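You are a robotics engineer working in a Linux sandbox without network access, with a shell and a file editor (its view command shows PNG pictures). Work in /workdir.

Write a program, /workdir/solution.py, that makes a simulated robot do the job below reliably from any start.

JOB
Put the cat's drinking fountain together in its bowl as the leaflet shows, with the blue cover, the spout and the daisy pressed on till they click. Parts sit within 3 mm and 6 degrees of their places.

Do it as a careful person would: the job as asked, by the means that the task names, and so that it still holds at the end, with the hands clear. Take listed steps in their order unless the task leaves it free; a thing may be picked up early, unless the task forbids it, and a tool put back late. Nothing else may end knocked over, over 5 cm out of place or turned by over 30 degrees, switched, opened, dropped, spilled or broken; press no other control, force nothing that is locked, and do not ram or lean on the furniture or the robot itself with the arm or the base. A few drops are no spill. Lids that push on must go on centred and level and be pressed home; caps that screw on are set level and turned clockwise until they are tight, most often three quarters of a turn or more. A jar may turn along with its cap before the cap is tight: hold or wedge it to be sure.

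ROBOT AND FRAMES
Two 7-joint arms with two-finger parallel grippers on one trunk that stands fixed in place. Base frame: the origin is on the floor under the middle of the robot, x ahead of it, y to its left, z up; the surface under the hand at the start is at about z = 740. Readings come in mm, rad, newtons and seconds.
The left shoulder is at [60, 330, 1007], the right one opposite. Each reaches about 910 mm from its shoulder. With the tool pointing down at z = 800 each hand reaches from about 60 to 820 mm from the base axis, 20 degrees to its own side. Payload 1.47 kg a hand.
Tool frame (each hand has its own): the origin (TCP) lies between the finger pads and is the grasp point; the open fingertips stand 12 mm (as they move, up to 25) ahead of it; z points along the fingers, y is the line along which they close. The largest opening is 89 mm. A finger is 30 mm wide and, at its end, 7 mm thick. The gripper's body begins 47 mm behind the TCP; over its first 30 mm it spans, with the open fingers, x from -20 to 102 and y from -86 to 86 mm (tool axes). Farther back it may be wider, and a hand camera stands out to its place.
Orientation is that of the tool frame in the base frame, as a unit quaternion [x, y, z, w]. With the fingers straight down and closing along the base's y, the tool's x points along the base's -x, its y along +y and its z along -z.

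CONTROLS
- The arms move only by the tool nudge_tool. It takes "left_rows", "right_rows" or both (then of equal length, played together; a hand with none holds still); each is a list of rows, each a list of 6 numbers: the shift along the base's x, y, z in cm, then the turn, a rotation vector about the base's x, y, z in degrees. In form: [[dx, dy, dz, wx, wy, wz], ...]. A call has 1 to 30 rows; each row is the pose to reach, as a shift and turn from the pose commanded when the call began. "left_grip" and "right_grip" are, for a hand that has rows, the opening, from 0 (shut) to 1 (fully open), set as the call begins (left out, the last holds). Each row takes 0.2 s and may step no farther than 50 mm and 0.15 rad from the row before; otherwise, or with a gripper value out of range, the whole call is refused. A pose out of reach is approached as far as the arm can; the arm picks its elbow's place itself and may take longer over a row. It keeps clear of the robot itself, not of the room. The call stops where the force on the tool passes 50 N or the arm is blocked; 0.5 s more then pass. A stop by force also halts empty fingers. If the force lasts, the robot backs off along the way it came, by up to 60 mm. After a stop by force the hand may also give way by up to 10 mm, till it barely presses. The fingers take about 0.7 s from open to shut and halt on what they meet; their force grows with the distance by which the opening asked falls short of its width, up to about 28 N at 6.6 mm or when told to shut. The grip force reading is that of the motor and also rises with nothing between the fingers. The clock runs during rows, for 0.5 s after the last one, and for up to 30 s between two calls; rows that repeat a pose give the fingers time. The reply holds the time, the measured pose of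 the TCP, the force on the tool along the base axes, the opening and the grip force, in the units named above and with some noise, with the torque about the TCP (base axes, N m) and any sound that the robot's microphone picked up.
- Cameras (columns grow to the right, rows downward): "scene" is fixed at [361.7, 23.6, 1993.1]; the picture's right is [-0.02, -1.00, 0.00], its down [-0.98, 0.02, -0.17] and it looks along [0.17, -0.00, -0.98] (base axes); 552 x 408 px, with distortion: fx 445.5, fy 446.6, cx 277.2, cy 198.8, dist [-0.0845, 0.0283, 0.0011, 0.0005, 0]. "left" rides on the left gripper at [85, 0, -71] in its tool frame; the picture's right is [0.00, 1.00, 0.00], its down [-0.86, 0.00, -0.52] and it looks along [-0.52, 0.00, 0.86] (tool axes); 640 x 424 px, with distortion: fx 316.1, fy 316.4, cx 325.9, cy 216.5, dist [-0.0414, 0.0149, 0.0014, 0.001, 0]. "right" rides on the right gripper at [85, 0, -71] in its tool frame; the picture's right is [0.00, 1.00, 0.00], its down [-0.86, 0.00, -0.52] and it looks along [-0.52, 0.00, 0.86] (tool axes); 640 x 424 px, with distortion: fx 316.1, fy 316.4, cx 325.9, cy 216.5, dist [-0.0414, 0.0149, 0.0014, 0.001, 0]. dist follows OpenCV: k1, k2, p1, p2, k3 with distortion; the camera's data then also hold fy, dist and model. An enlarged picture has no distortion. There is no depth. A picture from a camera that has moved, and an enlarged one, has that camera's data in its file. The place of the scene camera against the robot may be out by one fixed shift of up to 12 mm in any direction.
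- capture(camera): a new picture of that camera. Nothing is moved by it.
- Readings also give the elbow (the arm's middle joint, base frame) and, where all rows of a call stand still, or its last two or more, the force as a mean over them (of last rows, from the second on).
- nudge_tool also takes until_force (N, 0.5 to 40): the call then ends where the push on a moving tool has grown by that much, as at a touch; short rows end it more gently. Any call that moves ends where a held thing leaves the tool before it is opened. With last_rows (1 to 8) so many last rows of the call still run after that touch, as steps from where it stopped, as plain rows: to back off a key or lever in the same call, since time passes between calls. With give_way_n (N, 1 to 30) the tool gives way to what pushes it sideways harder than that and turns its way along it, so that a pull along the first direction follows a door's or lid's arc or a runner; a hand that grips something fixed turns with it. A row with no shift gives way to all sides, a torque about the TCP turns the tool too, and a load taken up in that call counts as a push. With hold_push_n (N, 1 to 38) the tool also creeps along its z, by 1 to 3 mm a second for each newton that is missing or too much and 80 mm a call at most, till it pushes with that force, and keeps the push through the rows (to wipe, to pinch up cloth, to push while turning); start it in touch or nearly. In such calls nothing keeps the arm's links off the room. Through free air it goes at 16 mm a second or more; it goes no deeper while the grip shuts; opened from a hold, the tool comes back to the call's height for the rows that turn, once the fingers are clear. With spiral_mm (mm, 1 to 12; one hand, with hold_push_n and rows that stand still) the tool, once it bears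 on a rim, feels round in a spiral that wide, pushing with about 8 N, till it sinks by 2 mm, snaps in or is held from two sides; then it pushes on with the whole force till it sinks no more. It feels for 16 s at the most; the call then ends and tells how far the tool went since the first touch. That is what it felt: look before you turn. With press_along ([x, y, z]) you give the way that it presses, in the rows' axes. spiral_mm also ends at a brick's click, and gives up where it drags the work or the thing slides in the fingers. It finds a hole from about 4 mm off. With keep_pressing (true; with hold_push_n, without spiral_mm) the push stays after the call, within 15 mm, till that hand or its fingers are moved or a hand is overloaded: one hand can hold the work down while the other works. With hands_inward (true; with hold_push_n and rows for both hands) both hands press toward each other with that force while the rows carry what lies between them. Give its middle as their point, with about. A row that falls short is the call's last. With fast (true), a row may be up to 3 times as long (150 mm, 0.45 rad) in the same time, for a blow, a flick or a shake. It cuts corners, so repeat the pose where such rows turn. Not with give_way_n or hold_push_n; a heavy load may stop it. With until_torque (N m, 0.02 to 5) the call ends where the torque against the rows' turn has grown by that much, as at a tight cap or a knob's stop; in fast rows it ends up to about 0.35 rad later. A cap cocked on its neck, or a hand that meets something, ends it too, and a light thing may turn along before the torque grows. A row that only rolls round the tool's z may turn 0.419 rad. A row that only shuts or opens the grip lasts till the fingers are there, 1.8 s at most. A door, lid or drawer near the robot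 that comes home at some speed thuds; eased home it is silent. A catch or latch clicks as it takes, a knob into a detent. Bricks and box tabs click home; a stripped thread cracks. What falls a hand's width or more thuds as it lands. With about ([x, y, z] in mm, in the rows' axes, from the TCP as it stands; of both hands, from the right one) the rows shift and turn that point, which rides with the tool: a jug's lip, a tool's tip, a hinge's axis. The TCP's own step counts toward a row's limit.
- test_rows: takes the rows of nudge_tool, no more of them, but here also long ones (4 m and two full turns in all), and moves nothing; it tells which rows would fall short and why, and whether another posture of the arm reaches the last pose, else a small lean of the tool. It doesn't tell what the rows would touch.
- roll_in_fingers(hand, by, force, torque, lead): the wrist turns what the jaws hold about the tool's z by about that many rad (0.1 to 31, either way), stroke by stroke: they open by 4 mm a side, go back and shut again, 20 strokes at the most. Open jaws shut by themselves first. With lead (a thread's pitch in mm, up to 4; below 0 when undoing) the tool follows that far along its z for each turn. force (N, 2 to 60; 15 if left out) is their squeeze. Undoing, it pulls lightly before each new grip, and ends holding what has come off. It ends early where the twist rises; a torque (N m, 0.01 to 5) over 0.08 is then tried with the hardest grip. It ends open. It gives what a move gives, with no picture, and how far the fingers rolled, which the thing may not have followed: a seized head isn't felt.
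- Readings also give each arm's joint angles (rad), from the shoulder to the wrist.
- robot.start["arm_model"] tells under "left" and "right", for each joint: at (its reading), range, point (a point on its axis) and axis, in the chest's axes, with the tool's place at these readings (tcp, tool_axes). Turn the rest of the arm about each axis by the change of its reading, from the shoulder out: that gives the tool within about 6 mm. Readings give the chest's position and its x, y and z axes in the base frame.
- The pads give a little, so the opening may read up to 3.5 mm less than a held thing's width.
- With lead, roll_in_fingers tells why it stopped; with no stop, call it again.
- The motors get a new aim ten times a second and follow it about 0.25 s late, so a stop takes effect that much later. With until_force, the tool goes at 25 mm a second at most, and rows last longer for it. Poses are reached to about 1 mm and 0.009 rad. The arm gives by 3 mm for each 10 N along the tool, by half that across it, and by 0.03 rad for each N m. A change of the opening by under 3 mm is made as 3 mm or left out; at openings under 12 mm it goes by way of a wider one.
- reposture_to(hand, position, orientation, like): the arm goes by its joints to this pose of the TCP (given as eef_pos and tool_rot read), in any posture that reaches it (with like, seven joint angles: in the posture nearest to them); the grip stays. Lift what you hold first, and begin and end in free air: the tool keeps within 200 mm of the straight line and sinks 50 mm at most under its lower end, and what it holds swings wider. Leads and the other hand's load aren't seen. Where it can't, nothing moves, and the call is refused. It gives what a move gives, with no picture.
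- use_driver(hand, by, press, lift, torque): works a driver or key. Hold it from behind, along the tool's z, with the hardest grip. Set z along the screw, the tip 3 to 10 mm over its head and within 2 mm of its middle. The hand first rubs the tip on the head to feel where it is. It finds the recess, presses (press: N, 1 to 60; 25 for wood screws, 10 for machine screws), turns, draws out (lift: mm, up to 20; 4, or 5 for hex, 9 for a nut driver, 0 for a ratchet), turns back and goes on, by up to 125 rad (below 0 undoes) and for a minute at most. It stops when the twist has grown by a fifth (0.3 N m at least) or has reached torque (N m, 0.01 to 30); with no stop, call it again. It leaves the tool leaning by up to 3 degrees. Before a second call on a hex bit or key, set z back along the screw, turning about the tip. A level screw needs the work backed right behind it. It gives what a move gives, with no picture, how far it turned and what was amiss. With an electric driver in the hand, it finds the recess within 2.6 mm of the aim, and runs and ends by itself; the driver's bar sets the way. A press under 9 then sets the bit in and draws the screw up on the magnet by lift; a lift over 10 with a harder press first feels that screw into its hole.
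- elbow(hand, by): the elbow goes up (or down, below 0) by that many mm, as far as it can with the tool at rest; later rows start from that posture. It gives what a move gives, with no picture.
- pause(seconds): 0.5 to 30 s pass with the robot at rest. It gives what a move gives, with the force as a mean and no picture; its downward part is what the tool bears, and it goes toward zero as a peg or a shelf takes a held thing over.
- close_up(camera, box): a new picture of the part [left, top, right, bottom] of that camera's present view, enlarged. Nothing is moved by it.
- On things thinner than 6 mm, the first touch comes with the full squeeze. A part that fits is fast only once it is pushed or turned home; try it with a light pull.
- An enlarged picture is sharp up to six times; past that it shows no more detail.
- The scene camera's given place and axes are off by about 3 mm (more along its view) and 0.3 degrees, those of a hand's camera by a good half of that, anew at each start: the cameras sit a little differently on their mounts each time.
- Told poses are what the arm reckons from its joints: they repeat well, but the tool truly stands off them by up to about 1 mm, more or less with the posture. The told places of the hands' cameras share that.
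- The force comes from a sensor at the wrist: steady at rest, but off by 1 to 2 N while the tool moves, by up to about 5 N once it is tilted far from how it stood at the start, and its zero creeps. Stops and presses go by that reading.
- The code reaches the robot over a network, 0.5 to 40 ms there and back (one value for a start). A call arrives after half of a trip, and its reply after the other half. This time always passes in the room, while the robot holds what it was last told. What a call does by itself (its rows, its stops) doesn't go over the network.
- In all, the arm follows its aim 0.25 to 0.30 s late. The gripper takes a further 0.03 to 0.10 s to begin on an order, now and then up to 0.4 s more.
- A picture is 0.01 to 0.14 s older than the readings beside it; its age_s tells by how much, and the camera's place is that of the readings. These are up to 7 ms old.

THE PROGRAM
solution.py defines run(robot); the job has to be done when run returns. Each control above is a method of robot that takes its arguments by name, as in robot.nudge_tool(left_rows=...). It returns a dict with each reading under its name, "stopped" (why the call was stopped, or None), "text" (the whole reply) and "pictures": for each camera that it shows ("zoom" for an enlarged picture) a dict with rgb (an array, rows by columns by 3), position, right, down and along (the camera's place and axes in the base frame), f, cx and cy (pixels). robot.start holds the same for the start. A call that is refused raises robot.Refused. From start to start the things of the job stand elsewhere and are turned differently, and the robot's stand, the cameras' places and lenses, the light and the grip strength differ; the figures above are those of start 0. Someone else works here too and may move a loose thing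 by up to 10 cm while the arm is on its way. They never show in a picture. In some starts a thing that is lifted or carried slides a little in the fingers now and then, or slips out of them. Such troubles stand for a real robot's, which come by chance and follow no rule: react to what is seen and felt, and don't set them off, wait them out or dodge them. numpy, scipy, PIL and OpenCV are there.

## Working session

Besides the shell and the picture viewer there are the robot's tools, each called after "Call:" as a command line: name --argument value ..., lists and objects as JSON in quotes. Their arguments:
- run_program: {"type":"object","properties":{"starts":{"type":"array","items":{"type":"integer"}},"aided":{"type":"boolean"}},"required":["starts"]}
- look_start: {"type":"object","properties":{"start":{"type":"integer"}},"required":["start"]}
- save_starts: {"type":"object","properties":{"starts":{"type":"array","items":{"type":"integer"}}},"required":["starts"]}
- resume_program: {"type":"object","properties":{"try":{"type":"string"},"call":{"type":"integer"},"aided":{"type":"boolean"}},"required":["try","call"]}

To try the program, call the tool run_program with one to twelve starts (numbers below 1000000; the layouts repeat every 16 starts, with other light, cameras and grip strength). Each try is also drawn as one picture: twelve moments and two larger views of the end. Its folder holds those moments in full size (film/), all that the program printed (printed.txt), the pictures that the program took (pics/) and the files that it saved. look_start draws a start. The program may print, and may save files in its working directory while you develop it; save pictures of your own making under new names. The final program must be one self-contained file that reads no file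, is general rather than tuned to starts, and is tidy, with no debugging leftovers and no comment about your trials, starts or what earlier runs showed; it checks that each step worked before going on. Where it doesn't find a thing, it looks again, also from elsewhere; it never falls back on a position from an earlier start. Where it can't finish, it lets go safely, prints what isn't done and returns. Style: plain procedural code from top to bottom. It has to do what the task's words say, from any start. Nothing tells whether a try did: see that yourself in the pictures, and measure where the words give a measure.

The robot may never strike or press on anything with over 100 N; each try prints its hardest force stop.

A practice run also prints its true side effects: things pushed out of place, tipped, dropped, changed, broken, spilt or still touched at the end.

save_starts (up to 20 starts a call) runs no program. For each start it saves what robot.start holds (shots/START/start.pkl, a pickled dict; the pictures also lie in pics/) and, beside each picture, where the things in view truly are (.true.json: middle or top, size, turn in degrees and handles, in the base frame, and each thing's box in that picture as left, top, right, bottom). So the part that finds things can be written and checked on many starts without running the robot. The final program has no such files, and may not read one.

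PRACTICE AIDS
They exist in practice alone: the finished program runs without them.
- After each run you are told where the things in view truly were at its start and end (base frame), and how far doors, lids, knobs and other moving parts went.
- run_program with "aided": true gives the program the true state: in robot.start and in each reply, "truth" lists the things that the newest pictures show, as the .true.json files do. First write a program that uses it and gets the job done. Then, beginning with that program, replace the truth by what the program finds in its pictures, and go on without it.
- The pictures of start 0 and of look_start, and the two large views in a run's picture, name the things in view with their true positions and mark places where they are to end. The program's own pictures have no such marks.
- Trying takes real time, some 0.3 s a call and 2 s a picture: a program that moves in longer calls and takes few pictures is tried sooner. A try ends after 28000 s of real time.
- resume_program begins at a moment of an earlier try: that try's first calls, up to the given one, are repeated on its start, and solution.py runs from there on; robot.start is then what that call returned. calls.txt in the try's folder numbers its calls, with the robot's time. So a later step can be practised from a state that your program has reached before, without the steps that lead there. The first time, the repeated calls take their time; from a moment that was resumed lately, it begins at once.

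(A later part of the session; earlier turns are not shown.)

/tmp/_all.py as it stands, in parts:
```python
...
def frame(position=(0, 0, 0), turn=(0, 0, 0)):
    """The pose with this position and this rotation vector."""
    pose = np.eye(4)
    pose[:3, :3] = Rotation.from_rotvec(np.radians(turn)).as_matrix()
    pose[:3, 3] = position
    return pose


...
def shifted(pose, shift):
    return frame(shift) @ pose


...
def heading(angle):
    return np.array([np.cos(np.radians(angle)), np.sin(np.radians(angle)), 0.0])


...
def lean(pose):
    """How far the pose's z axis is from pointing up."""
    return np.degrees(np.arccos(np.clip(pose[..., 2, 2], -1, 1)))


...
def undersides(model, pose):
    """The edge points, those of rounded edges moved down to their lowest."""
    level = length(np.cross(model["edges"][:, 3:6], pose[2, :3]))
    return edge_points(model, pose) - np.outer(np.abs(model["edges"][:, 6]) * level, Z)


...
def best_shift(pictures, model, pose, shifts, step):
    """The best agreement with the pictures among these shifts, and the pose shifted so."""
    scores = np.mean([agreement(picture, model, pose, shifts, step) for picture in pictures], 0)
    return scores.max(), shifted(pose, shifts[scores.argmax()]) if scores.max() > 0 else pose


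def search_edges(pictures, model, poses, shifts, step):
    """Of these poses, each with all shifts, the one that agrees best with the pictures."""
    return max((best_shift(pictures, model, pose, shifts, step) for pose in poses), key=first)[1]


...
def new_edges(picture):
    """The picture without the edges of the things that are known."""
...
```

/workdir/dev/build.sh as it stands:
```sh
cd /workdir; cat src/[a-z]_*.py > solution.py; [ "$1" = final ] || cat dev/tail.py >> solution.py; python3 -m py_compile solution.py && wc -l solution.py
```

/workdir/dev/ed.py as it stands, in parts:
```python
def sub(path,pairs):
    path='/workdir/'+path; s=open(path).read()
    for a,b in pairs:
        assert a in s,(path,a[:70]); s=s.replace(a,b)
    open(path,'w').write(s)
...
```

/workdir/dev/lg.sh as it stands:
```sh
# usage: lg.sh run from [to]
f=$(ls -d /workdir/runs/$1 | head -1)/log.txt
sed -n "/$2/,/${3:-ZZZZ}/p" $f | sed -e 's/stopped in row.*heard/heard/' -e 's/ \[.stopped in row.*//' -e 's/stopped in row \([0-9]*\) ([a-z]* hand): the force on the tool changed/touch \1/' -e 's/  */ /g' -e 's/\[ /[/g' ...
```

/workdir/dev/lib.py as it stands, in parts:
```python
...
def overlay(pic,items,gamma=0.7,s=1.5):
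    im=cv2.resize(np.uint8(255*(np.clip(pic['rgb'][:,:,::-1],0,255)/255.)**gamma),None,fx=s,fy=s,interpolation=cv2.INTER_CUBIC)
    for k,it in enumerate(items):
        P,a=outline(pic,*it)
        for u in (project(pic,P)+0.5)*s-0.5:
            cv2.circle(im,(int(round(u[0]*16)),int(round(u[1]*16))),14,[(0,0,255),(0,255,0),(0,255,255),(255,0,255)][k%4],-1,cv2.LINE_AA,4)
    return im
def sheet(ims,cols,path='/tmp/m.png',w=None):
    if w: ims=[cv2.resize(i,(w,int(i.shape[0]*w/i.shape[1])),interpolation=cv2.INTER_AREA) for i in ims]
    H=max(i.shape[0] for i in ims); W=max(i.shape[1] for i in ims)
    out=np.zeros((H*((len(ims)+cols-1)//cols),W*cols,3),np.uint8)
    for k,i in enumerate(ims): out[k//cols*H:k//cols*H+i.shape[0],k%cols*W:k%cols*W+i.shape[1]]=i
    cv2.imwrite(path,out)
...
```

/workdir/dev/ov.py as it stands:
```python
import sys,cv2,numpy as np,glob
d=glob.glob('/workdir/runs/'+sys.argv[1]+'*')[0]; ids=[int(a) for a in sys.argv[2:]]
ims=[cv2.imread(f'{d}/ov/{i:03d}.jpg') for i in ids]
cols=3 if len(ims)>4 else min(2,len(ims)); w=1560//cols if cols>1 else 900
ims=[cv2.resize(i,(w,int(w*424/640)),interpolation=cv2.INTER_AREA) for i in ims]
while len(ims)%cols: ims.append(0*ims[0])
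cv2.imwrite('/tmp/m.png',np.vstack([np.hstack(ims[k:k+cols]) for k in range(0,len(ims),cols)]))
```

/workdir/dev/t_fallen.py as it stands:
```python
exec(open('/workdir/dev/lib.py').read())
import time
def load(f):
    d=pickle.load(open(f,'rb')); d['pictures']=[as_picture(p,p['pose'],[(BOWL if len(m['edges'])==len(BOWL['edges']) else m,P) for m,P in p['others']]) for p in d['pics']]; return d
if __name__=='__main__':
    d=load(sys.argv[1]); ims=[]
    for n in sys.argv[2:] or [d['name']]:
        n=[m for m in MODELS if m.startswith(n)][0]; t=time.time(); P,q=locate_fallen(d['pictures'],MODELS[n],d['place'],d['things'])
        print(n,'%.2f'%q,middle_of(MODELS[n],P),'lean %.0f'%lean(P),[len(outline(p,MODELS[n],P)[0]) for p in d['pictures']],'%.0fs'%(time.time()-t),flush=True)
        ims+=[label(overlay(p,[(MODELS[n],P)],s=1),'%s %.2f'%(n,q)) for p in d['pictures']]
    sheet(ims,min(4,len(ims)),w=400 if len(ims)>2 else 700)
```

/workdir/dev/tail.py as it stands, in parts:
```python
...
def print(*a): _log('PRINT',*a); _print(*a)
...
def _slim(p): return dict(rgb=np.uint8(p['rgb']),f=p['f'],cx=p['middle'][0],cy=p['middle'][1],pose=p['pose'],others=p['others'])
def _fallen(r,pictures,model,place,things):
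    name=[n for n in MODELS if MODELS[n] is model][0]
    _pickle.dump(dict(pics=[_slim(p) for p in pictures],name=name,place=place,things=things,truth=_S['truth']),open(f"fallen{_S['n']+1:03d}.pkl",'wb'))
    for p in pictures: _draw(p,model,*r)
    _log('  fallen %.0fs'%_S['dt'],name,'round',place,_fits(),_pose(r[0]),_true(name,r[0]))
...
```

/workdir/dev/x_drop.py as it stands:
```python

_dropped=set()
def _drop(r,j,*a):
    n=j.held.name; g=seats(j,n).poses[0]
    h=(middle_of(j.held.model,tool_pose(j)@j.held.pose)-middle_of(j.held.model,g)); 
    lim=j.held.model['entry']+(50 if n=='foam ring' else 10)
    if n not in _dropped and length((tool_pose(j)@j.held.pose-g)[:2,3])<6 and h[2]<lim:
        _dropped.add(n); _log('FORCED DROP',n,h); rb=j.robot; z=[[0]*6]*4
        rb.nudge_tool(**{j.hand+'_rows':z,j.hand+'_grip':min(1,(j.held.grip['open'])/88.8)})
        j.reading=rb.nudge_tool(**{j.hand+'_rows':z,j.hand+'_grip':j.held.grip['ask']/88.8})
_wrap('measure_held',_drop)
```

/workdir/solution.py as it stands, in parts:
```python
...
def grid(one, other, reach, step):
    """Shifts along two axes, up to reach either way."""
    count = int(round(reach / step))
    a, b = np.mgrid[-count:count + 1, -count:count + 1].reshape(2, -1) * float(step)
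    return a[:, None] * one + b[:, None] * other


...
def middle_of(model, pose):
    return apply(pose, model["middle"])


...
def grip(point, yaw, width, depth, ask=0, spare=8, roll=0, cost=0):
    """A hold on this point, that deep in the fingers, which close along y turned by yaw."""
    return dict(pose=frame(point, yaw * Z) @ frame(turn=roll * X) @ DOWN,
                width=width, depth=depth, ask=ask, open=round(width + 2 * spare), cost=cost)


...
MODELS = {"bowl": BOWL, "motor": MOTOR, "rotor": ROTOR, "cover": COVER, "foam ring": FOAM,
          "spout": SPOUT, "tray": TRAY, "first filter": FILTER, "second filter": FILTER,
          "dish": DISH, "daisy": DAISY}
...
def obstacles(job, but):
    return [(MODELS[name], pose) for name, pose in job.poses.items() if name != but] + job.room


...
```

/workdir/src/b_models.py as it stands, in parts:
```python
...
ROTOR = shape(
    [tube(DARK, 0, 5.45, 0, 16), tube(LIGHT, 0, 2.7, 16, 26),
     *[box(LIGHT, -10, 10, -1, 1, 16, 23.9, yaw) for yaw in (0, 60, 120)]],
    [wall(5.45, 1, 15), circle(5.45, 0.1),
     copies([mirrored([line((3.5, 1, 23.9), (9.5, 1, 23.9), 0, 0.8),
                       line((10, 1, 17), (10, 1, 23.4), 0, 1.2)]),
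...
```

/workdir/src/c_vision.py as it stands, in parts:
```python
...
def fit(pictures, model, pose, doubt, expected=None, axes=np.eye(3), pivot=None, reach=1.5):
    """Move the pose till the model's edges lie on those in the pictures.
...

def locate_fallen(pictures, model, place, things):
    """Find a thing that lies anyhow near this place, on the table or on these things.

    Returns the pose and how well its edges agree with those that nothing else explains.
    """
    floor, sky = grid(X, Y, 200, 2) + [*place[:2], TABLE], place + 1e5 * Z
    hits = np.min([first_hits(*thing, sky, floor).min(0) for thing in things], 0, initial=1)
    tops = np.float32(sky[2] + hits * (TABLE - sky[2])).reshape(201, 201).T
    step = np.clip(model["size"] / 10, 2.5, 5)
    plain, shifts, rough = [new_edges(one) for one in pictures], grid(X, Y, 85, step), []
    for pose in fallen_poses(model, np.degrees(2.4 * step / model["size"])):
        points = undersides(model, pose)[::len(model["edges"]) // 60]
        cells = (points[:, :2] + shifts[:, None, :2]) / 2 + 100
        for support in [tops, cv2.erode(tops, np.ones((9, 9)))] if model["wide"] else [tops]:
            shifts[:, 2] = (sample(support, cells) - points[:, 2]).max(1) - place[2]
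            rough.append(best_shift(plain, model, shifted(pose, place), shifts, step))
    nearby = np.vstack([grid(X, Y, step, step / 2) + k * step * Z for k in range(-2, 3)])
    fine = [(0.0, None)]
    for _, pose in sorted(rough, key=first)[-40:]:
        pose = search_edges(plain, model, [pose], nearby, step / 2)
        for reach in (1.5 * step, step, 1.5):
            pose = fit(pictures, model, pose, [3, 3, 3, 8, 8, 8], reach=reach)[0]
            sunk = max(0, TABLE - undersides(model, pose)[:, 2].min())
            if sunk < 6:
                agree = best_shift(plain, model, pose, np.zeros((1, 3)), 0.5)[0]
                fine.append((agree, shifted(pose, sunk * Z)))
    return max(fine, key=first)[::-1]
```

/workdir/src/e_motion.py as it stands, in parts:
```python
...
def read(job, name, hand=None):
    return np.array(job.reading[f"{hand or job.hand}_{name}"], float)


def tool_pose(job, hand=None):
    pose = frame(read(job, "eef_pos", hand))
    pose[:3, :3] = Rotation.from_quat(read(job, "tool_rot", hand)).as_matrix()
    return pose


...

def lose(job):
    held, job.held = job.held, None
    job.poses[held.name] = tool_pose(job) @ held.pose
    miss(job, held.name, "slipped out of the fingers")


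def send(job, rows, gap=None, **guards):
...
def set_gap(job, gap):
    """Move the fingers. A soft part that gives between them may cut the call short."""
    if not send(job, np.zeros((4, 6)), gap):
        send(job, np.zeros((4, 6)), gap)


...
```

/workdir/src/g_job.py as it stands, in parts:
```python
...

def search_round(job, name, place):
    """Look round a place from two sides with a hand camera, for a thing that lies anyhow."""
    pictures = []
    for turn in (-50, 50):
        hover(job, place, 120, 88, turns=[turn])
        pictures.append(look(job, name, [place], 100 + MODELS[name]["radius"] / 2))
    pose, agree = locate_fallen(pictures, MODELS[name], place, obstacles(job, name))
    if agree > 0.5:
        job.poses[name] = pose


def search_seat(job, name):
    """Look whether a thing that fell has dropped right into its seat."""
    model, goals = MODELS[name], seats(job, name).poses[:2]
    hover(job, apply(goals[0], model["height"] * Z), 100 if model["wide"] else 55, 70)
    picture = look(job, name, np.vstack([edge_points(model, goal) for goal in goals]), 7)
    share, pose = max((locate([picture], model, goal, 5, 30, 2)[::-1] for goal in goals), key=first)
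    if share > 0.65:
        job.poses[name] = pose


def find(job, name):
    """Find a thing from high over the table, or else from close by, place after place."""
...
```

```bash
cd /workdir; sh dev/lg.sh 057_start5024 "FORCED" "ZZZ" | cut -c1-190 | head -48
```

```text
 90 FORCED DROP motor [-0 -0.5 15.2]
 95 PRINT Setback: the motor slipped out of the fingers.
 95 PART motor call 52 real 88
 95 reply [627.4, -0.2, 833.3] F [0.4, -0.2, -0.1] gap 0.0 he held thing left the tool; the commanded p []
 96 PRINT Setback: the hand was stopped on its way.
 96 PART motor call 53 real 89
 103 view 2 [array([358.2, -191.4, 1976.9]), array([358.2, -191.4, 1976.9]), array([358.2, -191.4, 1976.9])] None
 113 view 3 [array([620.2, 280.2, 1248.9]), array([620.3, 280.3, 1250.7])] [0.232, -0.258, -0.112, 2.056, -0.141, 0.719, 0.185]
 121 view 4 [array([539.2, -20.2, 1249.9]), array([541.1, -19.8, 1250.3])] [0.532, -0.028, 0.265, 1.759, -0.504, 1.009, 0.99]
 136 view 5 [array([620.1, -280.6, 1249.9]), array([619.8, -279.5, 1250.1])] [0.106, -0.255, 0.012, 2.051, -0.099, 0.723, 0.166]
 144 view 6 [array([539.7, 20.3, 1250.3]), array([541.1, 19.4, 1249.6])] [0.429, -0.016, 0.377, 1.742, -0.506, 1.019, 0.995]
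 144 survey 45s roto[426 -96.] cove[490 -95.] foam[464 99.] spou[570 -146.] tray[768 250.] firs[487 -356.] seco[576 386.] dish[839 -378.] dais[836 -29.]
 153 measure bowl #17 q 0.87 n 378 #18 q 0.88 n 378 #19 q 0.81 n 308 [630.7 0.2 740.1] yaw 91.0 lean 0.0 moved [-0.1 -0 0.1] | true d [0.7 0.2] z 740.0 yaw -90.0 til
 154 measure motor #20 q 0.85 n 378 [629.6 -0.7 748.3] yaw -89.8 lean 0.5 moved [0.1 -0 0.1] | true d [0.8 0.2] z 748.0 yaw -90.0 tilt 0
 154 PART rotor call 102 real 142
 154 plan 1.0s rotor right final grip 0 w 18.3 34 [426.5 -95.5 779.3] beta -30 tilt 0 far 360 -> [630 -1 762.]
 159 measure rotor #21 q 0.96 n 186 [425.7 -96.1 740 ] yaw 2.2 lean 0.0 moved [-0.8 -0.6 0 ] | true d [0.7 -0.1] z 740.0 yaw -178.0 tilt 0
 159 plan 1.0s rotor right final grip 0 w 18.3 34 [425.7 -96.1 779.3] beta -30 tilt 0 far 359 -> [630 -1 762.]
 166 measure rotor #22 q 0.92 n 192 [425.1 -96.4 740 ] yaw 2.2 lean 0.0 moved [-0.6 -0.3 0 ] | true d [0.1 -0.4] z 740.0 yaw -178.0 tilt 0
 175 took rotor gap 18.4 in hand [-0.5 -0 39.5]
 181 held #23 q 0.86 n 152 #24 q 0.89 n 153 #25 q 0.86 n 153 moved [-0.3 -0 -0.2] [0.3 -0.5 0.1] gap 18.4 | true d [-0.2 0.5] z 848.0 yaw -178.0 tilt 0
 186 held #26 q 0.88 n 153 #27 q 0.92 n 153 #28 q 0.90 n 153 moved [0.1 0.1 -0.1] [-0.2 0.2 -0.2] gap 18.4 | true d [-0.4 0.2] z 848.0 yaw -149.0 tilt 0
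 187 measure motor #29 q 0.87 n 405 [629.9 -0.2 748 ] yaw -90.0 lean 0.0 moved [0.3 0.5 0 ] | true d [0.9 0.8] z 748.0 yaw -90.0 tilt 0
 195 held #30 q 0.93 n 153 #31 q 0.96 n 153 #32 q 0.93 n 153 moved [0.1 -0.1 -0.1] [0.1 0 0.2] gap 18.4 | true d [0.3 0.2] z 787.0 yaw -149.0 tilt 0
 195 FORCED DROP rotor [0.3 -0.6 25.8]
 199 PRINT Setback: the rotor slipped out of the fingers.
 199 PART rotor call 132 real 186
 207 view 7 [array([358.2, -191.4, 1976.9]), array([358.2, -191.4, 1976.9]), array([358.2, -191.4, 1976.9])] None
 217 view 8 [array([620.4, 280 , 1250.2]), array([619.9, 280.2, 1249.9])] [0.7, -0.298, -0.52, 2.047, -0.346, 0.75, 0.333]
 225 view 9 [array([539.8, -20.2, 1250.2]), array([540.7, -19.3, 1249.7])] [0.96, -0.03, -0.155, 1.766, -0.527, 1.009, 1.004]
 240 view 10 [array([620 , -280 , 1249.7]), array([620.3, -280.6, 1250.2])] [-0.068, -0.258, 0.166, 2.051, -0.026, 0.721, 0.12]
 248 view 11 [array([539.3, 19.5, 1250.7]), array([540.2, 21.2, 1249.8])] [0.267, -0.016, 0.543, 1.745, -0.517, 1.016, 0.998]
 248 survey 45s cove[490 -95.] foam[464 99.] spou[570 -146.] tray[768 250.] firs[487 -356.] seco[576 386.] dish[839 -378.] dais[836 -29.]
 263 fallen 24s rotor round [630.3 -0.8 800 ] #33 q 0.34 n 137 #34 q 0.34 n 137 #35 q 0.23 n 91 #36 q 0.23 n 106 [577.4 -13.6 752.8] yaw -13.9 lean 61.3 | true d [-5
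 298 fallen 22s rotor round [631 0.7 800 ] #37 q 0.25 n 110 #38 q 0.25 n 126 [587.3 -32.1 751.5] yaw 11.4 lean 59.3 | true d [-44.4 -38.9] z 767.0 yaw -101.0 tilt 51
 333 fallen 23s rotor round [590 -85 755.] #39 q 0.28 n 134 #40 q 0.28 n 133 [586.2 -23.6 769.6] yaw 48.0 lean 70.1 | true d [-48.4 -27.6] z 767.0 yaw -101.0 tilt 51
 368 fallen 23s rotor round [590 85 755.] #41 q 0.24 n 122 #42 q 0.24 n 158 [598.1 88.8 828.2] yaw 33.2 lean 109.2 | true d [-32.3 98.1] z 767.0 yaw -101.0 tilt 51
 403 fallen 21s rotor round [760 -85 755.] #43 q 0.24 n 114 #44 q 0.24 n 171 [722.7 -25.4 844.3] yaw 128.7 lean 93.9 | true d [109.4 -19.9] z 767.0 yaw -101.0 tilt 5
 438 reply [753.7, 89.0, 887.8] F [0.4, -0.2, -0.1] gap 88.0 ['left hand out of reach, approached as far as the arm can: row 7 (row 7: joint 1 at its end (1 is at th
 441 fallen 23s rotor round [760 85 755.] #45 q 0.34 n 157 #46 q 0.34 n 124 [684.6 38 789.3] yaw 43.7 lean 55.3 | true d [54.2 45.5] z 767.0 yaw -101.0 tilt 51
 474 fallen 23s rotor round [420 -85 755.] #47 q 0.19 n 163 #48 q 0.19 n 164 [479.9 -104 754.5] yaw 59.0 lean 68.9 | true d [-133.7 -108 ] z 767.0 yaw -101.0 tilt 51
 509 fallen 22s rotor round [420 85 755.] #49 q 0.27 n 152 #50 q 0.27 n 149 [469.1 92 758.7] yaw 52.8 lean 88.7 | true d [-145.3 84.8] z 767.0 yaw -101.0 tilt 51
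 547 fallen 23s rotor round [590 -255 755.] #51 q 0.21 n 170 #52 q 0.21 n 145 [527.8 -309.5 744 ] yaw -16.4 lean 49.0 | true d [-104.2 -313.9] z 767.0 yaw -101.0 til
 588 fallen 24s rotor round [590 255 755.] #53 q 0.35 n 132 #54 q 0.35 n 167 [582.8 327.8 754.5] yaw 100.8 lean 103.6 | true d [-29.9 324.7] z 767.0 yaw -101.0 tilt 
 627 fallen 23s rotor round [760 -255 755.] #55 q 0.18 n 129 #56 q 0.18 n 132 [781.8 -300.9 764.2] yaw -177.3 lean 137.4 | true d [165.2 -297.6] z 767.0 yaw -101.0 t
 668 fallen 22s rotor round [760 255 755.] #57 q 0.29 n 158 #58 q 0.29 n 173 [764.1 307.5 744.4] yaw -9.7 lean 55.5 | true d [142.1 317.2] z 767.0 yaw -101.0 tilt 51
 668 reply [538.3, -75.4, 888.3] F [1.1, -0.4, 0.4] gap 88.0 ['left hand out of reach, approached as far as the arm can: row 20 (row 20: joint 1 at its end (1 is at 
 695 reply [537.4, -76.4, 888.3] F [0.4, 0.2, -0.2] gap 88.0 ['left hand out of reach, approached as far as the arm can: row 1 (row 1: joint 1 at its end (1 is at th
```

```bash
cd /workdir; python3 dev/ov.py 057_start5024 33 35 36 37; ls runs/057_start5024/*.pkl | tr '\n' ' '; sh dev/lg.sh 057_start2001 "FORCED DROP rotor" "ZZZ" | grep -v "reply\|view\| plan \|lowered\|held #" | cut -c1-175 | head -90
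```

```text
runs/057_start5024/fallen035.pkl runs/057_start5024/fallen037.pkl runs/057_start5024/fallen039.pkl runs/057_start5024/fallen041.pkl runs/057_start5024/fallen043.pkl runs/057_start5024/fallen045.pkl runs/057_start5024/fallen047.pkl runs/057_start5024/fallen049.pkl runs/057_start5024/fallen051.pkl runs/057_start5024/fallen053.pkl runs/057_start5024/fallen055.pkl runs/057_start5024/fallen057.pkl runs/057_start5024/fallen059.pkl runs/057_start5024/fallen061.pkl runs/057_start5024/fallen063.pkl runs/057_start5024/fallen065.pkl runs/057_start5024/fallen067.pkl runs/057_start5024/fallen069.pkl runs/057_start5024/fallen071.pkl runs/057_start5024/fallen073.pkl runs/057_start5024/state102.pkl runs/057_start5024/state132.pkl runs/057_start5024/state19.pkl runs/057_start5024/state52.pkl runs/057_start5024/state53.pkl runs/057_start5024/state9.pkl runs/057_start5024/view01.pkl runs/057_start5024/view02.pkl runs/057_start5024/view03.pkl runs/057_start5024/view04.pkl runs/057_start5024/view05.pkl runs/057_start5024/view06.pkl runs/057_start5024/view07.pkl runs/057_start5024/view08.pkl runs/057_start5024/view09.pkl runs/057_start5024/view10.pkl runs/057_start5024/view11.pkl  240 FORCED DROP rotor [-0.3 -0.1 25.4]
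 244 PRINT Setback: the rotor slipped out of the fingers.
 244 PART rotor call 150 real 220
 286 survey 40s cove[819 -71.] foam[467 -127.] spou[756 -49.] tray[736 310.] firs[508 -359.] seco[369 254.] dish[758 -349.] dais[711 164.]
 294 measure motor #34 q 0.97 n 143 #35 q 0.97 n 143 #36 q 0.78 n 321 [630.4 1.1 748 ] yaw -88.9 lean 0.0 moved [0.8 -0 -0 ] | true d [1.4 0.1] z 748.0 yaw -90.0 til
 295 measure rotor #37 q 0.96 n 143 [629.6 0.8 762.1] yaw -92.5 lean 0.2 moved [-0.9 0 0.1] | true d [0.5 -0.1] z 762.0 yaw 147.0 tilt 0
 295 PART cover call 192 real 268
 299 measure cover #38 q 0.96 n 253 [814.9 -71.7 740 ] yaw -0.0 lean 0.0 moved [-4 -1.1 0 ] | true d [0.9 0.3] z 740.0 yaw -102.0 tilt 0
 306 measure cover #39 q 0.94 n 262 [814.8 -71.7 740.1] yaw -0.0 lean 0.0 moved [-0.2 0 0.1] | true d [0.7 0.3] z 740.0 yaw -102.0 tilt 0
 314 took cover gap 29.2 in hand [-13.6 -0 30 ]
 326 measure motor #46 q 0.90 n 196 [630.2 1.4 748.1] yaw -89.7 lean 0.0 moved [-0.2 0.3 0.1] | true d [1.2 0.4] z 748.0 yaw -90.0 tilt 0
 331 FORCED DROP cover [-0.3 0.3 17.2]
 336 measure motor #50 q 0.95 n 95 [630.2 1.5 748.1] yaw -89.9 lean 0.1 moved [0 0.1 0.1] | true d [1.2 0.5] z 748.0 yaw -90.0 tilt 0
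 536 eased False 3.4
 536 PRINT Setback: the cover doesn't go into its place.
 536 PART cover call 284 real 626
 559 measure cover #75 q 0.83 n 301 [450 -0.6 740 ] yaw 45.0 lean 0.0 moved [-0 -0.6 0 ] | true d [1 0.4] z 740.0 yaw -56.0 tilt 0
 566 measure cover #76 q 0.87 n 296 [450 -0.5 740.1] yaw 45.0 lean 0.0 moved [0 0 0.1] | true d [1 0.5] z 740.0 yaw -56.0 tilt 0
 573 took cover gap 29.2 in hand [0.2 0 31 ]
 584 measure motor #83 q 0.86 n 333 [630.5 1.7 748.1] yaw -89.9 lean 0.0 moved [0.3 0.1 0.1] | true d [0.5 0.7] z 748.0 yaw -90.0 tilt 0
 593 measure motor #87 q 0.87 n 185 [630.3 1.6 748 ] yaw -90.5 lean 0.0 moved [-0.2 -0.1 0 ] | true d [0.3 0.6] z 748.0 yaw -90.0 tilt 0
 598 eased True 2.4
 606 measure motor #88 q 0.96 n 163 [630.2 1.1 748.1] yaw -89.9 lean 0.0 moved [-0.1 -0.5 0.1] | true d [0.2 0.1] z 748.0 yaw -90.0 tilt 0
 607 measure cover #89 q 0.88 n 259 [629.8 0.6 778.8] yaw 31.0 lean 0.3 moved [-0.4 -0.5 0.8] | true d [-0.1 -0.4] z 779.0 yaw -71.0 tilt 0
 608 press [629.8 0.6 818.3] beta 0 tilt 0 far 586
 634 pressed 1
 634 PART foam ring call 346 real 725
 640 measure foam ring #90 q 0.91 n 307 [465.8 -127.8 740 ] yaw 0.0 lean 0.0 moved [-0.8 -0.8 0 ] | true d [0.8 0.2] z 740.0 yaw 32.0 tilt 0
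 646 measure foam ring #91 q 0.02 n 303 None moved 
 646 PRINT Setback: the foam ring is no longer where it was.
 646 PART foam ring call 354 real 734
 693 survey 40s foam[469 -179.] spou[756 -49.] tray[736 310.] firs[508 -359.] seco[369 254.] dish[758 -349.] dais[711 164.]
 700 measure foam ring #92 q 0.91 n 307 #93 q 0.91 n 307 #94 q 0.14 n 229 [468.6 -178.9 740 ] yaw -0.0 lean 0.0 moved [-0.6 0 0 ] | true d [0.5 0.1] z 740.0 yaw 32.0
 706 measure foam ring #95 q 0.88 n 303 [468.5 -178.5 740.1] yaw -0.0 lean 0.0 moved [-0 0.4 0.1] | true d [0.5 0.5] z 740.0 yaw 32.0 tilt 0
 713 took foam ring gap 53.2 in hand [0.1 -0 27.3]
 725 measure motor #102 q 0.81 n 167 [630.1 1.3 748.1] yaw -89.8 lean 0.0 moved [-0.1 0.2 0.1] | true d [1.1 0.3] z 748.0 yaw -90.0 tilt 0
 730 FORCED DROP foam ring [0.9 0.3 21.1]
 735 measure motor #106 q 0.55 n 76 [630.3 1.1 748.1] yaw -89.7 lean 0.0 moved [0.2 -0.2 0.1] | true d [1.3 0.1] z 748.0 yaw -90.0 tilt 0
 752 eased True 0.8
 759 measure cover #110 q 0.89 n 257 [629.8 1.2 778.1] yaw 31.2 lean 0.0 moved [-0.1 0.6 0.1] | true d [0.8 0.2] z 778.0 yaw -71.0 tilt 0
 760 measure foam ring #111 q 0.86 n 263 [629.8 1 778.5] yaw -13.8 lean 0.3 moved [-0.2 -0.5 0.5] | true d [0.8 -0 ] z 778.0 yaw 16.0 tilt 0
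 760 PART spout call 435 real 834
 763 measure spout #112 q 0.82 n 223 [751.4 -51.2 740.1] yaw -0.0 lean 0.1 moved [-4.8 -2.2 0.1] | true d [0.4 -0.2] z 740.0 yaw -56.0 tilt 0
 768 measure spout #113 q 0.96 n 237 [751.7 -50.9 740.2] yaw -0.0 lean 0.1 moved [0.3 0.3 0.2] | true d [0.7 0.1] z 740.0 yaw -56.0 tilt 0
 774 took spout gap 16.0 in hand [-14.9 0 70.7]
 785 measure cover #120 q 0.82 n 165 [629.7 1.5 778 ] yaw 31.2 lean 0.0 moved [-0.1 0.3 0 ] | true d [0.7 0.5] z 778.0 yaw -71.0 tilt 0
 790 FORCED DROP spout [-0.1 -0.1 18.6]
 794 measure cover #124 q 0.84 n 67 [628.9 1.4 778 ] yaw 31.2 lean 0.0 moved [-0.8 -0.1 0 ] | true d [-0.1 0.4] z 778.0 yaw -71.0 tilt 0
 842 eased True 2.7
 850 measure cover #128 q 0.85 n 79 [629.2 1.2 778 ] yaw 31.2 lean 0.0 moved [0.3 -0.2 -0 ] | true d [-0.8 0.2] z 778.0 yaw -71.0 tilt 0
 851 measure spout #129 q 0.84 n 220 [629.4 1.3 794 ] yaw 46.0 lean 0.1 moved [0.2 0.1 1 ] | true d [0.3 0.3] z 794.0 yaw -4.0 tilt 0
 853 press [629.4 1.3 895.5] beta 0 tilt 0 far 598
 876 pressed 2
 876 PART tray call 496 real 993
 890 measure bowl #130 q 0.82 n 386 [630.2 -0.5 740 ] yaw -89.2 lean 0.0 moved [-0.2 -1.2 -0 ] | true d [0.2 -0.5] z 740.0 yaw -90.0 tilt 0
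 894 measure tray #131 q 0.98 n 815 [731.9 307 739.9] yaw 84.6 lean 0.0 moved [-4.1 -3.5 -0.1] | true d [-0.1 -1 ] z 740.0 yaw -95.0 tilt 0
 904 measure tray #132 q 0.98 n 694 [732.1 306.5 739.9] yaw 84.4 lean 0.0 moved [0.3 -0.5 -0.1] | true d [0.1 -1.5] z 740.0 yaw -95.0 tilt 0
 911 took tray gap 2.8 in hand [33.5 -0 30.7]
 929 FORCED DROP tray [0.7 -0.2 78.1]
 934 PRINT Setback: the tray slipped out of the fingers.
 934 PART tray call 524 real 1047
 976 survey 36s tray[954 -151.] firs[508 -359.] seco[369 254.] dish[758 -349.] dais[711 164.]
 976 PRINT Setback: the tray can't be taken where it seems to lie.
 976 PART tray call 558 real 1085
 1027 survey 39s tray[954 -147.] firs[508 -359.] seco[369 254.] dish[758 -349.] dais[711 164.]
 1038 measure bowl #142 q 0.89 n 717 #143 q 0.89 n 718 #144 q 0.82 n 298 [631.1 0.4 740.2] yaw -89.0 lean 0.0 moved [0.9 1 0.2] | true d [1 0.5] z 740.0 yaw -90.0 ti
 1039 measure tray #145 q 0.88 n 704 [629.5 0.5 800.6] yaw 91.2 lean 0.2 moved [-1.4 -1 0.2] | true d [0.5 0.5] z 800.0 yaw -89.0 tilt 0
 1039 PART first filter call 600 real 1135
 1045 measure first filter #146 q 0.95 n 378 [541.5 -383.5 740.2] yaw 145.7 lean 0.0 moved [-0.7 -0.8 0.2] | true d [0.7 0.3] z 740.0 yaw 146.0 tilt 0
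 1055 measure first filter #147 q 0.81 n 334 [541.5 -383.5 740.8] yaw 145.7 lean 0.0 moved [0 -0 0.8] | true d [0.7 0.2] z 740.0 yaw 146.0 tilt 0
 1062 took first filter gap 4.8 in hand [41.7 0 37.7]
 1077 measure tray #154 q 0.89 n 543 [628.6 0.8 800.3] yaw 91.2 lean 0.0 moved [-0.9 0.3 0.3] | true d [-0.4 0.8] z 800.0 yaw -89.0 tilt 0
 1083 FORCED DROP first filter [2.3 -84.4 30.3]
 1087 PRINT Setback: the first filter slipped out of the fingers.
 1087 PART first filter call 626 real 1172
 1138 survey 36s seco[369 254.] dish[758 -349.] dais[711 164.]
 1146 measure tray #158 q 0.39 n 255 #159 q 0.97 n 271 #160 q 0.92 n 681 [629.3 0.9 800.2] yaw 91.2 lean 0.0 moved [0.7 0 0.2] | true d [0.3 0.8] z 800.0 yaw -89.0 t
 1148 measure first filter #161 q 0.95 n 266 [628.7 -0.1 803.8] yaw -87.9 lean 0.4 moved [-0.5 0.3 0.2] | true d [0.2 -0.1] z 803.0 yaw -88.0 tilt 0
 1148 PART second filter call 670 real 1215
 1161 measure tray #162 q 0.87 n 668 [628.7 -0.5 799.9] yaw 90.9 lean 0.0 moved [-0.6 -1.4 -0.1] | true d [-0.3 -0.5] z 800.0 yaw -89.0 tilt 0
 1168 measure second filter #163 q 0.92 n 378 [372.9 295.3 739.9] yaw -97.6 lean 0.0 moved [-1.9 -0.8 -0.1] | true d [-0.6 0.5] z 740.0 yaw -97.0 tilt 0
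 1177 measure second filter #164 q 0.95 n 336 [372.9 295 740.3] yaw -97.6 lean 0.0 moved [-0.1 -0.2 0.3] | true d [-0.7 0.3] z 740.0 yaw -97.0 tilt 0
 1185 took second filter gap 4.8 in hand [42 -0 36.8]
 1203 measure tray #171 q 0.93 n 491 [628.3 -1.1 799.9] yaw 91.0 lean 0.0 moved [-0.5 -0.6 -0.1] | true d [-0.7 -1.1] z 800.0 yaw -89.0 tilt 0
 1208 FORCED DROP second filter [0.4 0.2 30.5]
 1213 PRINT Setback: the second filter slipped out of the fingers.
 1213 PART second filter call 702 real 1261
 1257 survey 30s seco[917 45.] dish[758 -349.] dais[711 164.]
 1257 PRINT Setback: the second filter can't be taken where it seems to lie.
 1257 PART second filter call 736 real 1292
```

View /tmp/m.png

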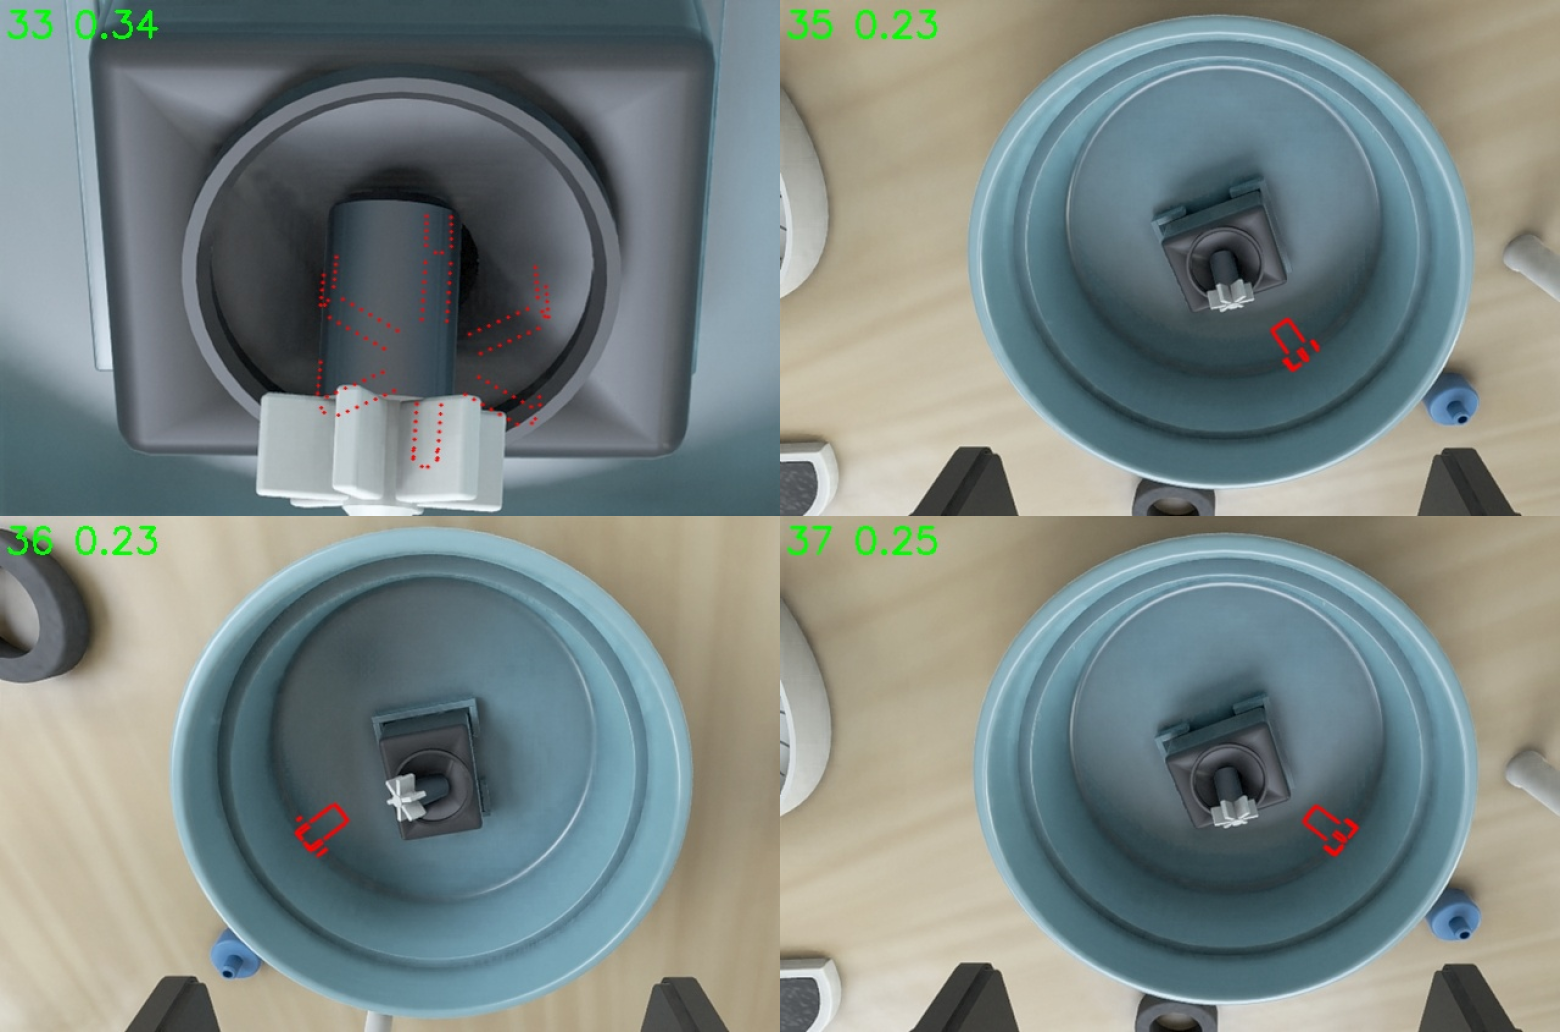

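```bash
cd /workdir; cat > /tmp/e.py <<'E'
exec(open('/workdir/dev/ed.py').read())
sub('src/g_job.py',[
("def search_round(job, name, place):","def search_round(job, name, place, reach=85):"),
('[place], 100 + MODELS[name]["radius"] / 2))','[place], reach + 15 + MODELS[name]["radius"] / 2))'),
("locate_fallen(pictures, MODELS[name], place, obstacles(job, name))","locate_fallen(pictures, MODELS[name], place, reach, obstacles(job, name))"),
('"""Look whether a thing that fell has dropped right into its seat."""','"""Look whether a thing that fell has dropped into its seat, or lies askew on it."""'),
('''    if share > 0.65:
        job.poses[name] = pose
''','''    if share > 0.65:
        job.poses[name] = pose
    elif not model["wide"]:
        search_round(job, name, middle_of(model, goals[0]), 25)
'''),
])
sub('src/c_vision.py',[
("def locate_fallen(pictures, model, place, things):","def locate_fallen(pictures, model, place, reach, things):"),
("that lies anyhow near this place, on the table or on these things.","that lies anyhow within reach of a place, on the table or on these things."),
("grid(X, Y, 85, step), []","grid(X, Y, reach, step), []"),
('''        for reach in (1.5 * step, step, 1.5):
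            pose = fit(pictures, model, pose, [3, 3, 3, 8, 8, 8], reach=reach)[0]''','''        for window in (1.5 * step, step, 1.5):
            pose = fit(pictures, model, pose, [3, 3, 3, 8, 8, 8], reach=window)[0]'''),
])
sub('src/e_motion.py',[
('''def lose(job):
    held, job.held = job.held, None
    job.poses[held.name] = tool_pose(job) @ held.pose
''','''def lose(job):
    """The fingers have shut on nothing. They open here, so as to carry nothing off unawares."""
    held, job.held = job.held, None
    job.poses[held.name] = tool_pose(job) @ held.pose
    set_gap(job, held.grip["open"])
''')])
sub('dev/tail.py',[("def _fallen(r,pictures,model,place,things):","def _fallen(r,pictures,model,place,reach,things):"),("name=name,place=place,","name=name,place=place,reach=reach,")])
sub('dev/t_fallen.py',[("d['place'],d['things']","d['place'],d.get('reach',85),d['things']")])
E
python3 /tmp/e.py; grep -n "call 132\|^13[0-3] " runs/057_start5024/calls.txt; sh dev/resume.sh 057_start5024 132 dev/x_drop.py; echo "_dropped|={'motor','rotor'}" >> solution.py
```

```text
130:130 196.7 s nudge_tool
131:131 198.4 s nudge_tool
132:132 199.4 s pause
133:133 201.2 s nudge_tool
1881 solution.py
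```

Call:
resume_program --try "057_start5024" --call 132 --aided true

```text
start 5024: the program ran to its end; ended at 1065 s after 191 calls; force stops 0; side effects: none; picture: runs/058_start5024/film.png
truly, at the start (base frame, mm): cordless pump motor middle [555.0, 206.0, 756.0], turned 174.0 degrees; pump rotor middle [425.0, -96.0, 753.0], turned -178.0 degrees; foam ring middle [462.0, 99.0, 749.0], turned -107.0 degrees; filter tray middle [768.0, 250.0, 753.0], turned 12.0 degrees; carbon filter middle [575.0, 386.0, 752.0], turned 163.0 degrees; carbon filter middle [486.0, -357.0, 752.0], turned -124.0 degrees; drinking dish middle [839.0, -380.0, 748.0], turned 30.0 degrees; rotor cover middle [490.0, -96.0, 753.0], turned 33.0 degrees; riser spout middle [569.0, -146.0, 779.0], turned -101.0 degrees; plastic daisy middle [836.0, -29.0, 754.0], turned 122.0 degrees; fountain bowl middle [630.0, 0.0, 785.0], turned -90.0 degrees
truly, at the end (base frame, mm): cordless pump motor middle [629.0, -1.0, 764.0], turned -90.0 degrees; pump rotor middle [624.0, 0.0, 784.0], turned -101.0 degrees; foam ring middle [462.0, 99.0, 749.0], turned -107.0 degrees; filter tray middle [768.0, 250.0, 753.0], turned 12.0 degrees; carbon filter middle [575.0, 386.0, 752.0], turned 163.0 degrees; carbon filter middle [486.0, -357.0, 752.0], turned -124.0 degrees; drinking dish middle [839.0, -380.0, 748.0], turned 30.0 degrees; rotor cover middle [490.0, -96.0, 753.0], turned 33.0 degrees; riser spout middle [569.0, -146.0, 779.0], turned -101.0 degrees; plastic daisy middle [836.0, -29.0, 754.0], turned 122.0 degrees
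Giving up: the rotor can't be found.
Not done: the rotor is not in place; the cover is not in place; the foam ring is not in place; the spout is not in place; the tray is not in place; the first filter is not in place; the second filter is not in place; the dish is not in place; the daisy is not in place.
```

```bash
cd /workdir; grep fallen runs/058_start5024/log.txt | head -3 | cut -c1-230; ls runs/058_start5024/fallen*.pkl | head -3; python3 dev/ov.py 058_start5024 3 4
```

```text
  264   fallen 5s rotor round [629.9  -0.2 774. ] #1 q 0.39 n 137 #2 q 0.39 n 137 #3 q 0.25 n 112 #4 q 0.25 n 95  [616.4  -7.4 780.5] yaw -83.0 lean 93.4 | true d [ 3.8 -3.9] z 767.0 yaw -101.0 tilt 51
  282   fallen 24s rotor round [630.3  -0.8 800. ] #5 q 0.26 n 120 #6 q 0.26 n 135  [581.4 -17.6 755.5] yaw -0.2 lean 59.8 | true d [-52.4 -21. ] z 767.0 yaw -101.0 tilt 51
  320   fallen 24s rotor round [631.    0.7 800. ] #7 q 0.24 n 110 #8 q 0.24 n 122  [589.4 -34.9 751.6] yaw 19.1 lean 58.5 | true d [-42.2 -41.8] z 767.0 yaw -101.0 tilt 51
runs/058_start5024/fallen003.pkl
runs/058_start5024/fallen005.pkl
runs/058_start5024/fallen007.pkl
```

View /tmp/m.png

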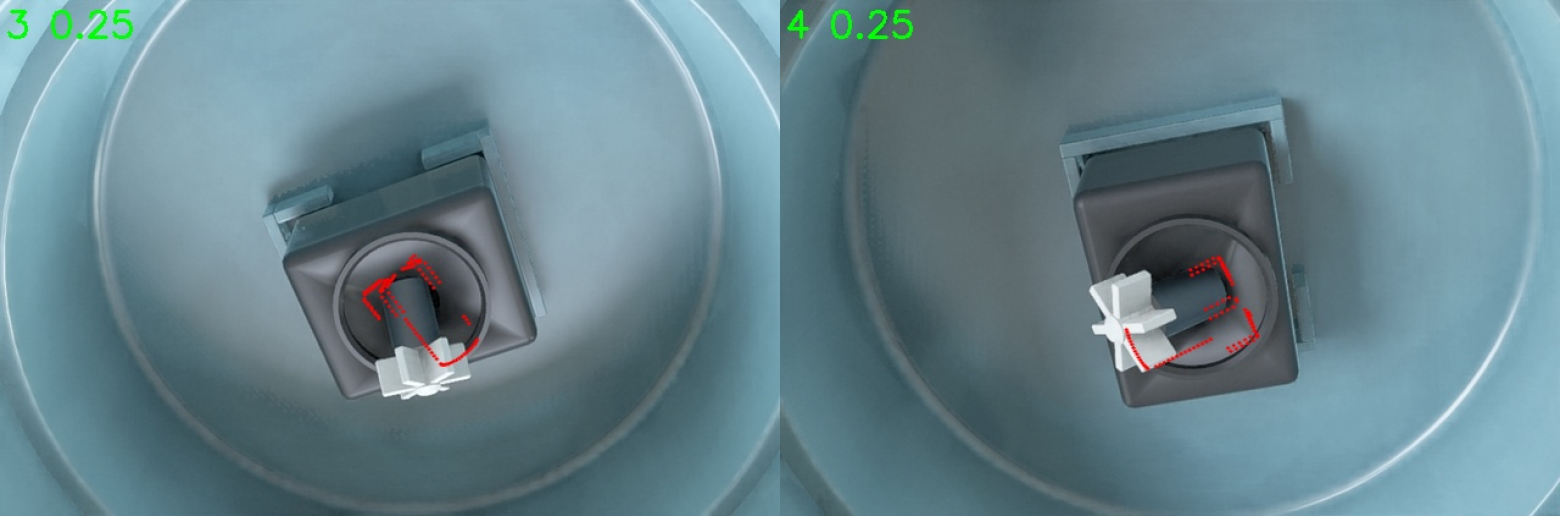

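```bash
cd /workdir; sh dev/build.sh final; cat > dev/t_well.py <<'E'
exec(open('/workdir/dev/t_fallen.py').read().split("if __name__")[0])
d=load('runs/058_start5024/fallen003.pkl'); ps=d['pictures']; plain=[new_edges(p) for p in ps]
print([t for t in d['truth'] if 'rotor' in t['name'] and 'pump' in t['name']],ROTOR['middle'],ROTOR['size'])
best=[]
for tw in (80,90,100,260,270,280):
  for sp in range(0,60,15):
    P=frame([624,0,784])@frame(turn=51*heading(tw))@frame(turn=sp*Z)@frame(-ROTOR['middle'])@frame([0,0,-1])
    P=search_edges(ps,ROTOR,[P],np.vstack([grid(X,Y,3,1)+k*Z for k in range(-3,4)]),1)
    for w in(2.5,1.5): P,q=fit(ps,ROTOR,P,[3,3,3,8,8,8],reach=w)
    best.append((q,P))
q,P=max(best,key=first); print(q,middle_of(ROTOR,P),lean(P),undersides(ROTOR,P)[:,2].min(),'plain',best_shift(plain,ROTOR,P,np.zeros((1,3)),0.5)[0],'all',best_shift([dict(p,others=()) for p in ps],ROTOR,P,np.zeros((1,3)),0.5)[0])
sheet([overlay(p,[(ROTOR,P)],s=1.2) for p in ps],2)
E
python3 dev/t_well.py
```

```text
1779 solution.py
[{'name': 'pump rotor', 'centre': [624.0, 0.0, 784.0], 'size': [20.0, 18.0, 26.0], 'yaw': -101.0, 'tilt': 51, 'foot_top_z': [767.0, 801.0]}] [ 0.  0. 12.] 15.95
0.9347826086956522 [623.82   0.73 782.12] 50.79559529561892 770.3760314315651 plain 0.09898136978145139 all 0.6280048595929959
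```

```bash
cd /workdir; cat > dev/t_well2.py <<'E'
exec(open('/workdir/dev/t_fallen.py').read().split("if __name__")[0])
import inspect
src=open('/workdir/src/c_vision.py').read(); src=src[src.index('def locate_fallen'):]
src=src.replace('[new_edges(one) for one in pictures]','[dict(one,others=()) for one in pictures]').replace('if model["wide"] else [tops]','if model["wide"] else [tops,tops-5]')
src=src.replace('pose = fit(pictures, model, pose, [3, 3, 3, 8, 8, 8], reach=window)[0]','pose,share = fit(pictures, model, pose, [3, 3, 3, 8, 8, 8], reach=window)').replace('fine.append((agree, shifted(pose, sunk * Z)))','fine.append((agree, shifted(pose, sunk * Z),share))').replace('return max(fine, key=first)[::-1]','return sorted(fine[1:],key=first)[::-1]')
exec(src)
d=load('runs/058_start5024/fallen003.pkl')
for n in('rotor','cover','foam ring','spout','daisy'):
    t=time.time(); F=locate_fallen(d['pictures'],MODELS[n],d['place'],25,d['things'])
    print(n,'%.0fs'%(time.time()-t),[(round(float(a),2),round(float(s),2),round(float(lean(P)))) for a,P,s in F[:8]],flush=True)
E
timeout 280 python3 dev/t_well2.py
```

```text
rotor 13s [(0.63, 0.94, 51), (0.63, 0.94, 51), (0.63, 0.94, 51), (0.63, 0.93, 51), (0.63, 0.93, 51), (0.63, 0.93, 51), (0.63, 0.93, 51), (0.63, 0.93, 51)]
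cover 13s [(0.54, 0.6, 154), (0.5, 0.52, 154), (0.5, 0.62, 152), (0.49, 0.57, 156), (0.49, 0.52, 155), (0.49, 0.58, 155), (0.49, 0.51, 165), (0.48, 0.53, 157)]
foam ring 12s [(0.32, 0.25, 27), (0.32, 0.26, 26), (0.31, 0.24, 159), (0.31, 0.23, 159), (0.3, 0.24, 22), (0.3, 0.24, 158), (0.29, 0.23, 20), (0.29, 0.25, 22)]
spout 8s [(0.32, 0.38, 162), (0.32, 0.36, 162), (0.31, 0.43, 162), (0.28, 0.35, 156), (0.27, 0.36, 156), (0.27, 0.35, 156), (0.27, 0.36, 156), (0.27, 0.38, 156)]
daisy 38s [(0.39, 0.44, 70), (0.39, 0.41, 98), (0.38, 0.41, 98), (0.38, 0.4, 70), (0.38, 0.35, 96), (0.35, 0.44, 69), (0.35, 0.44, 69), (0.34, 0.42, 69)]
```

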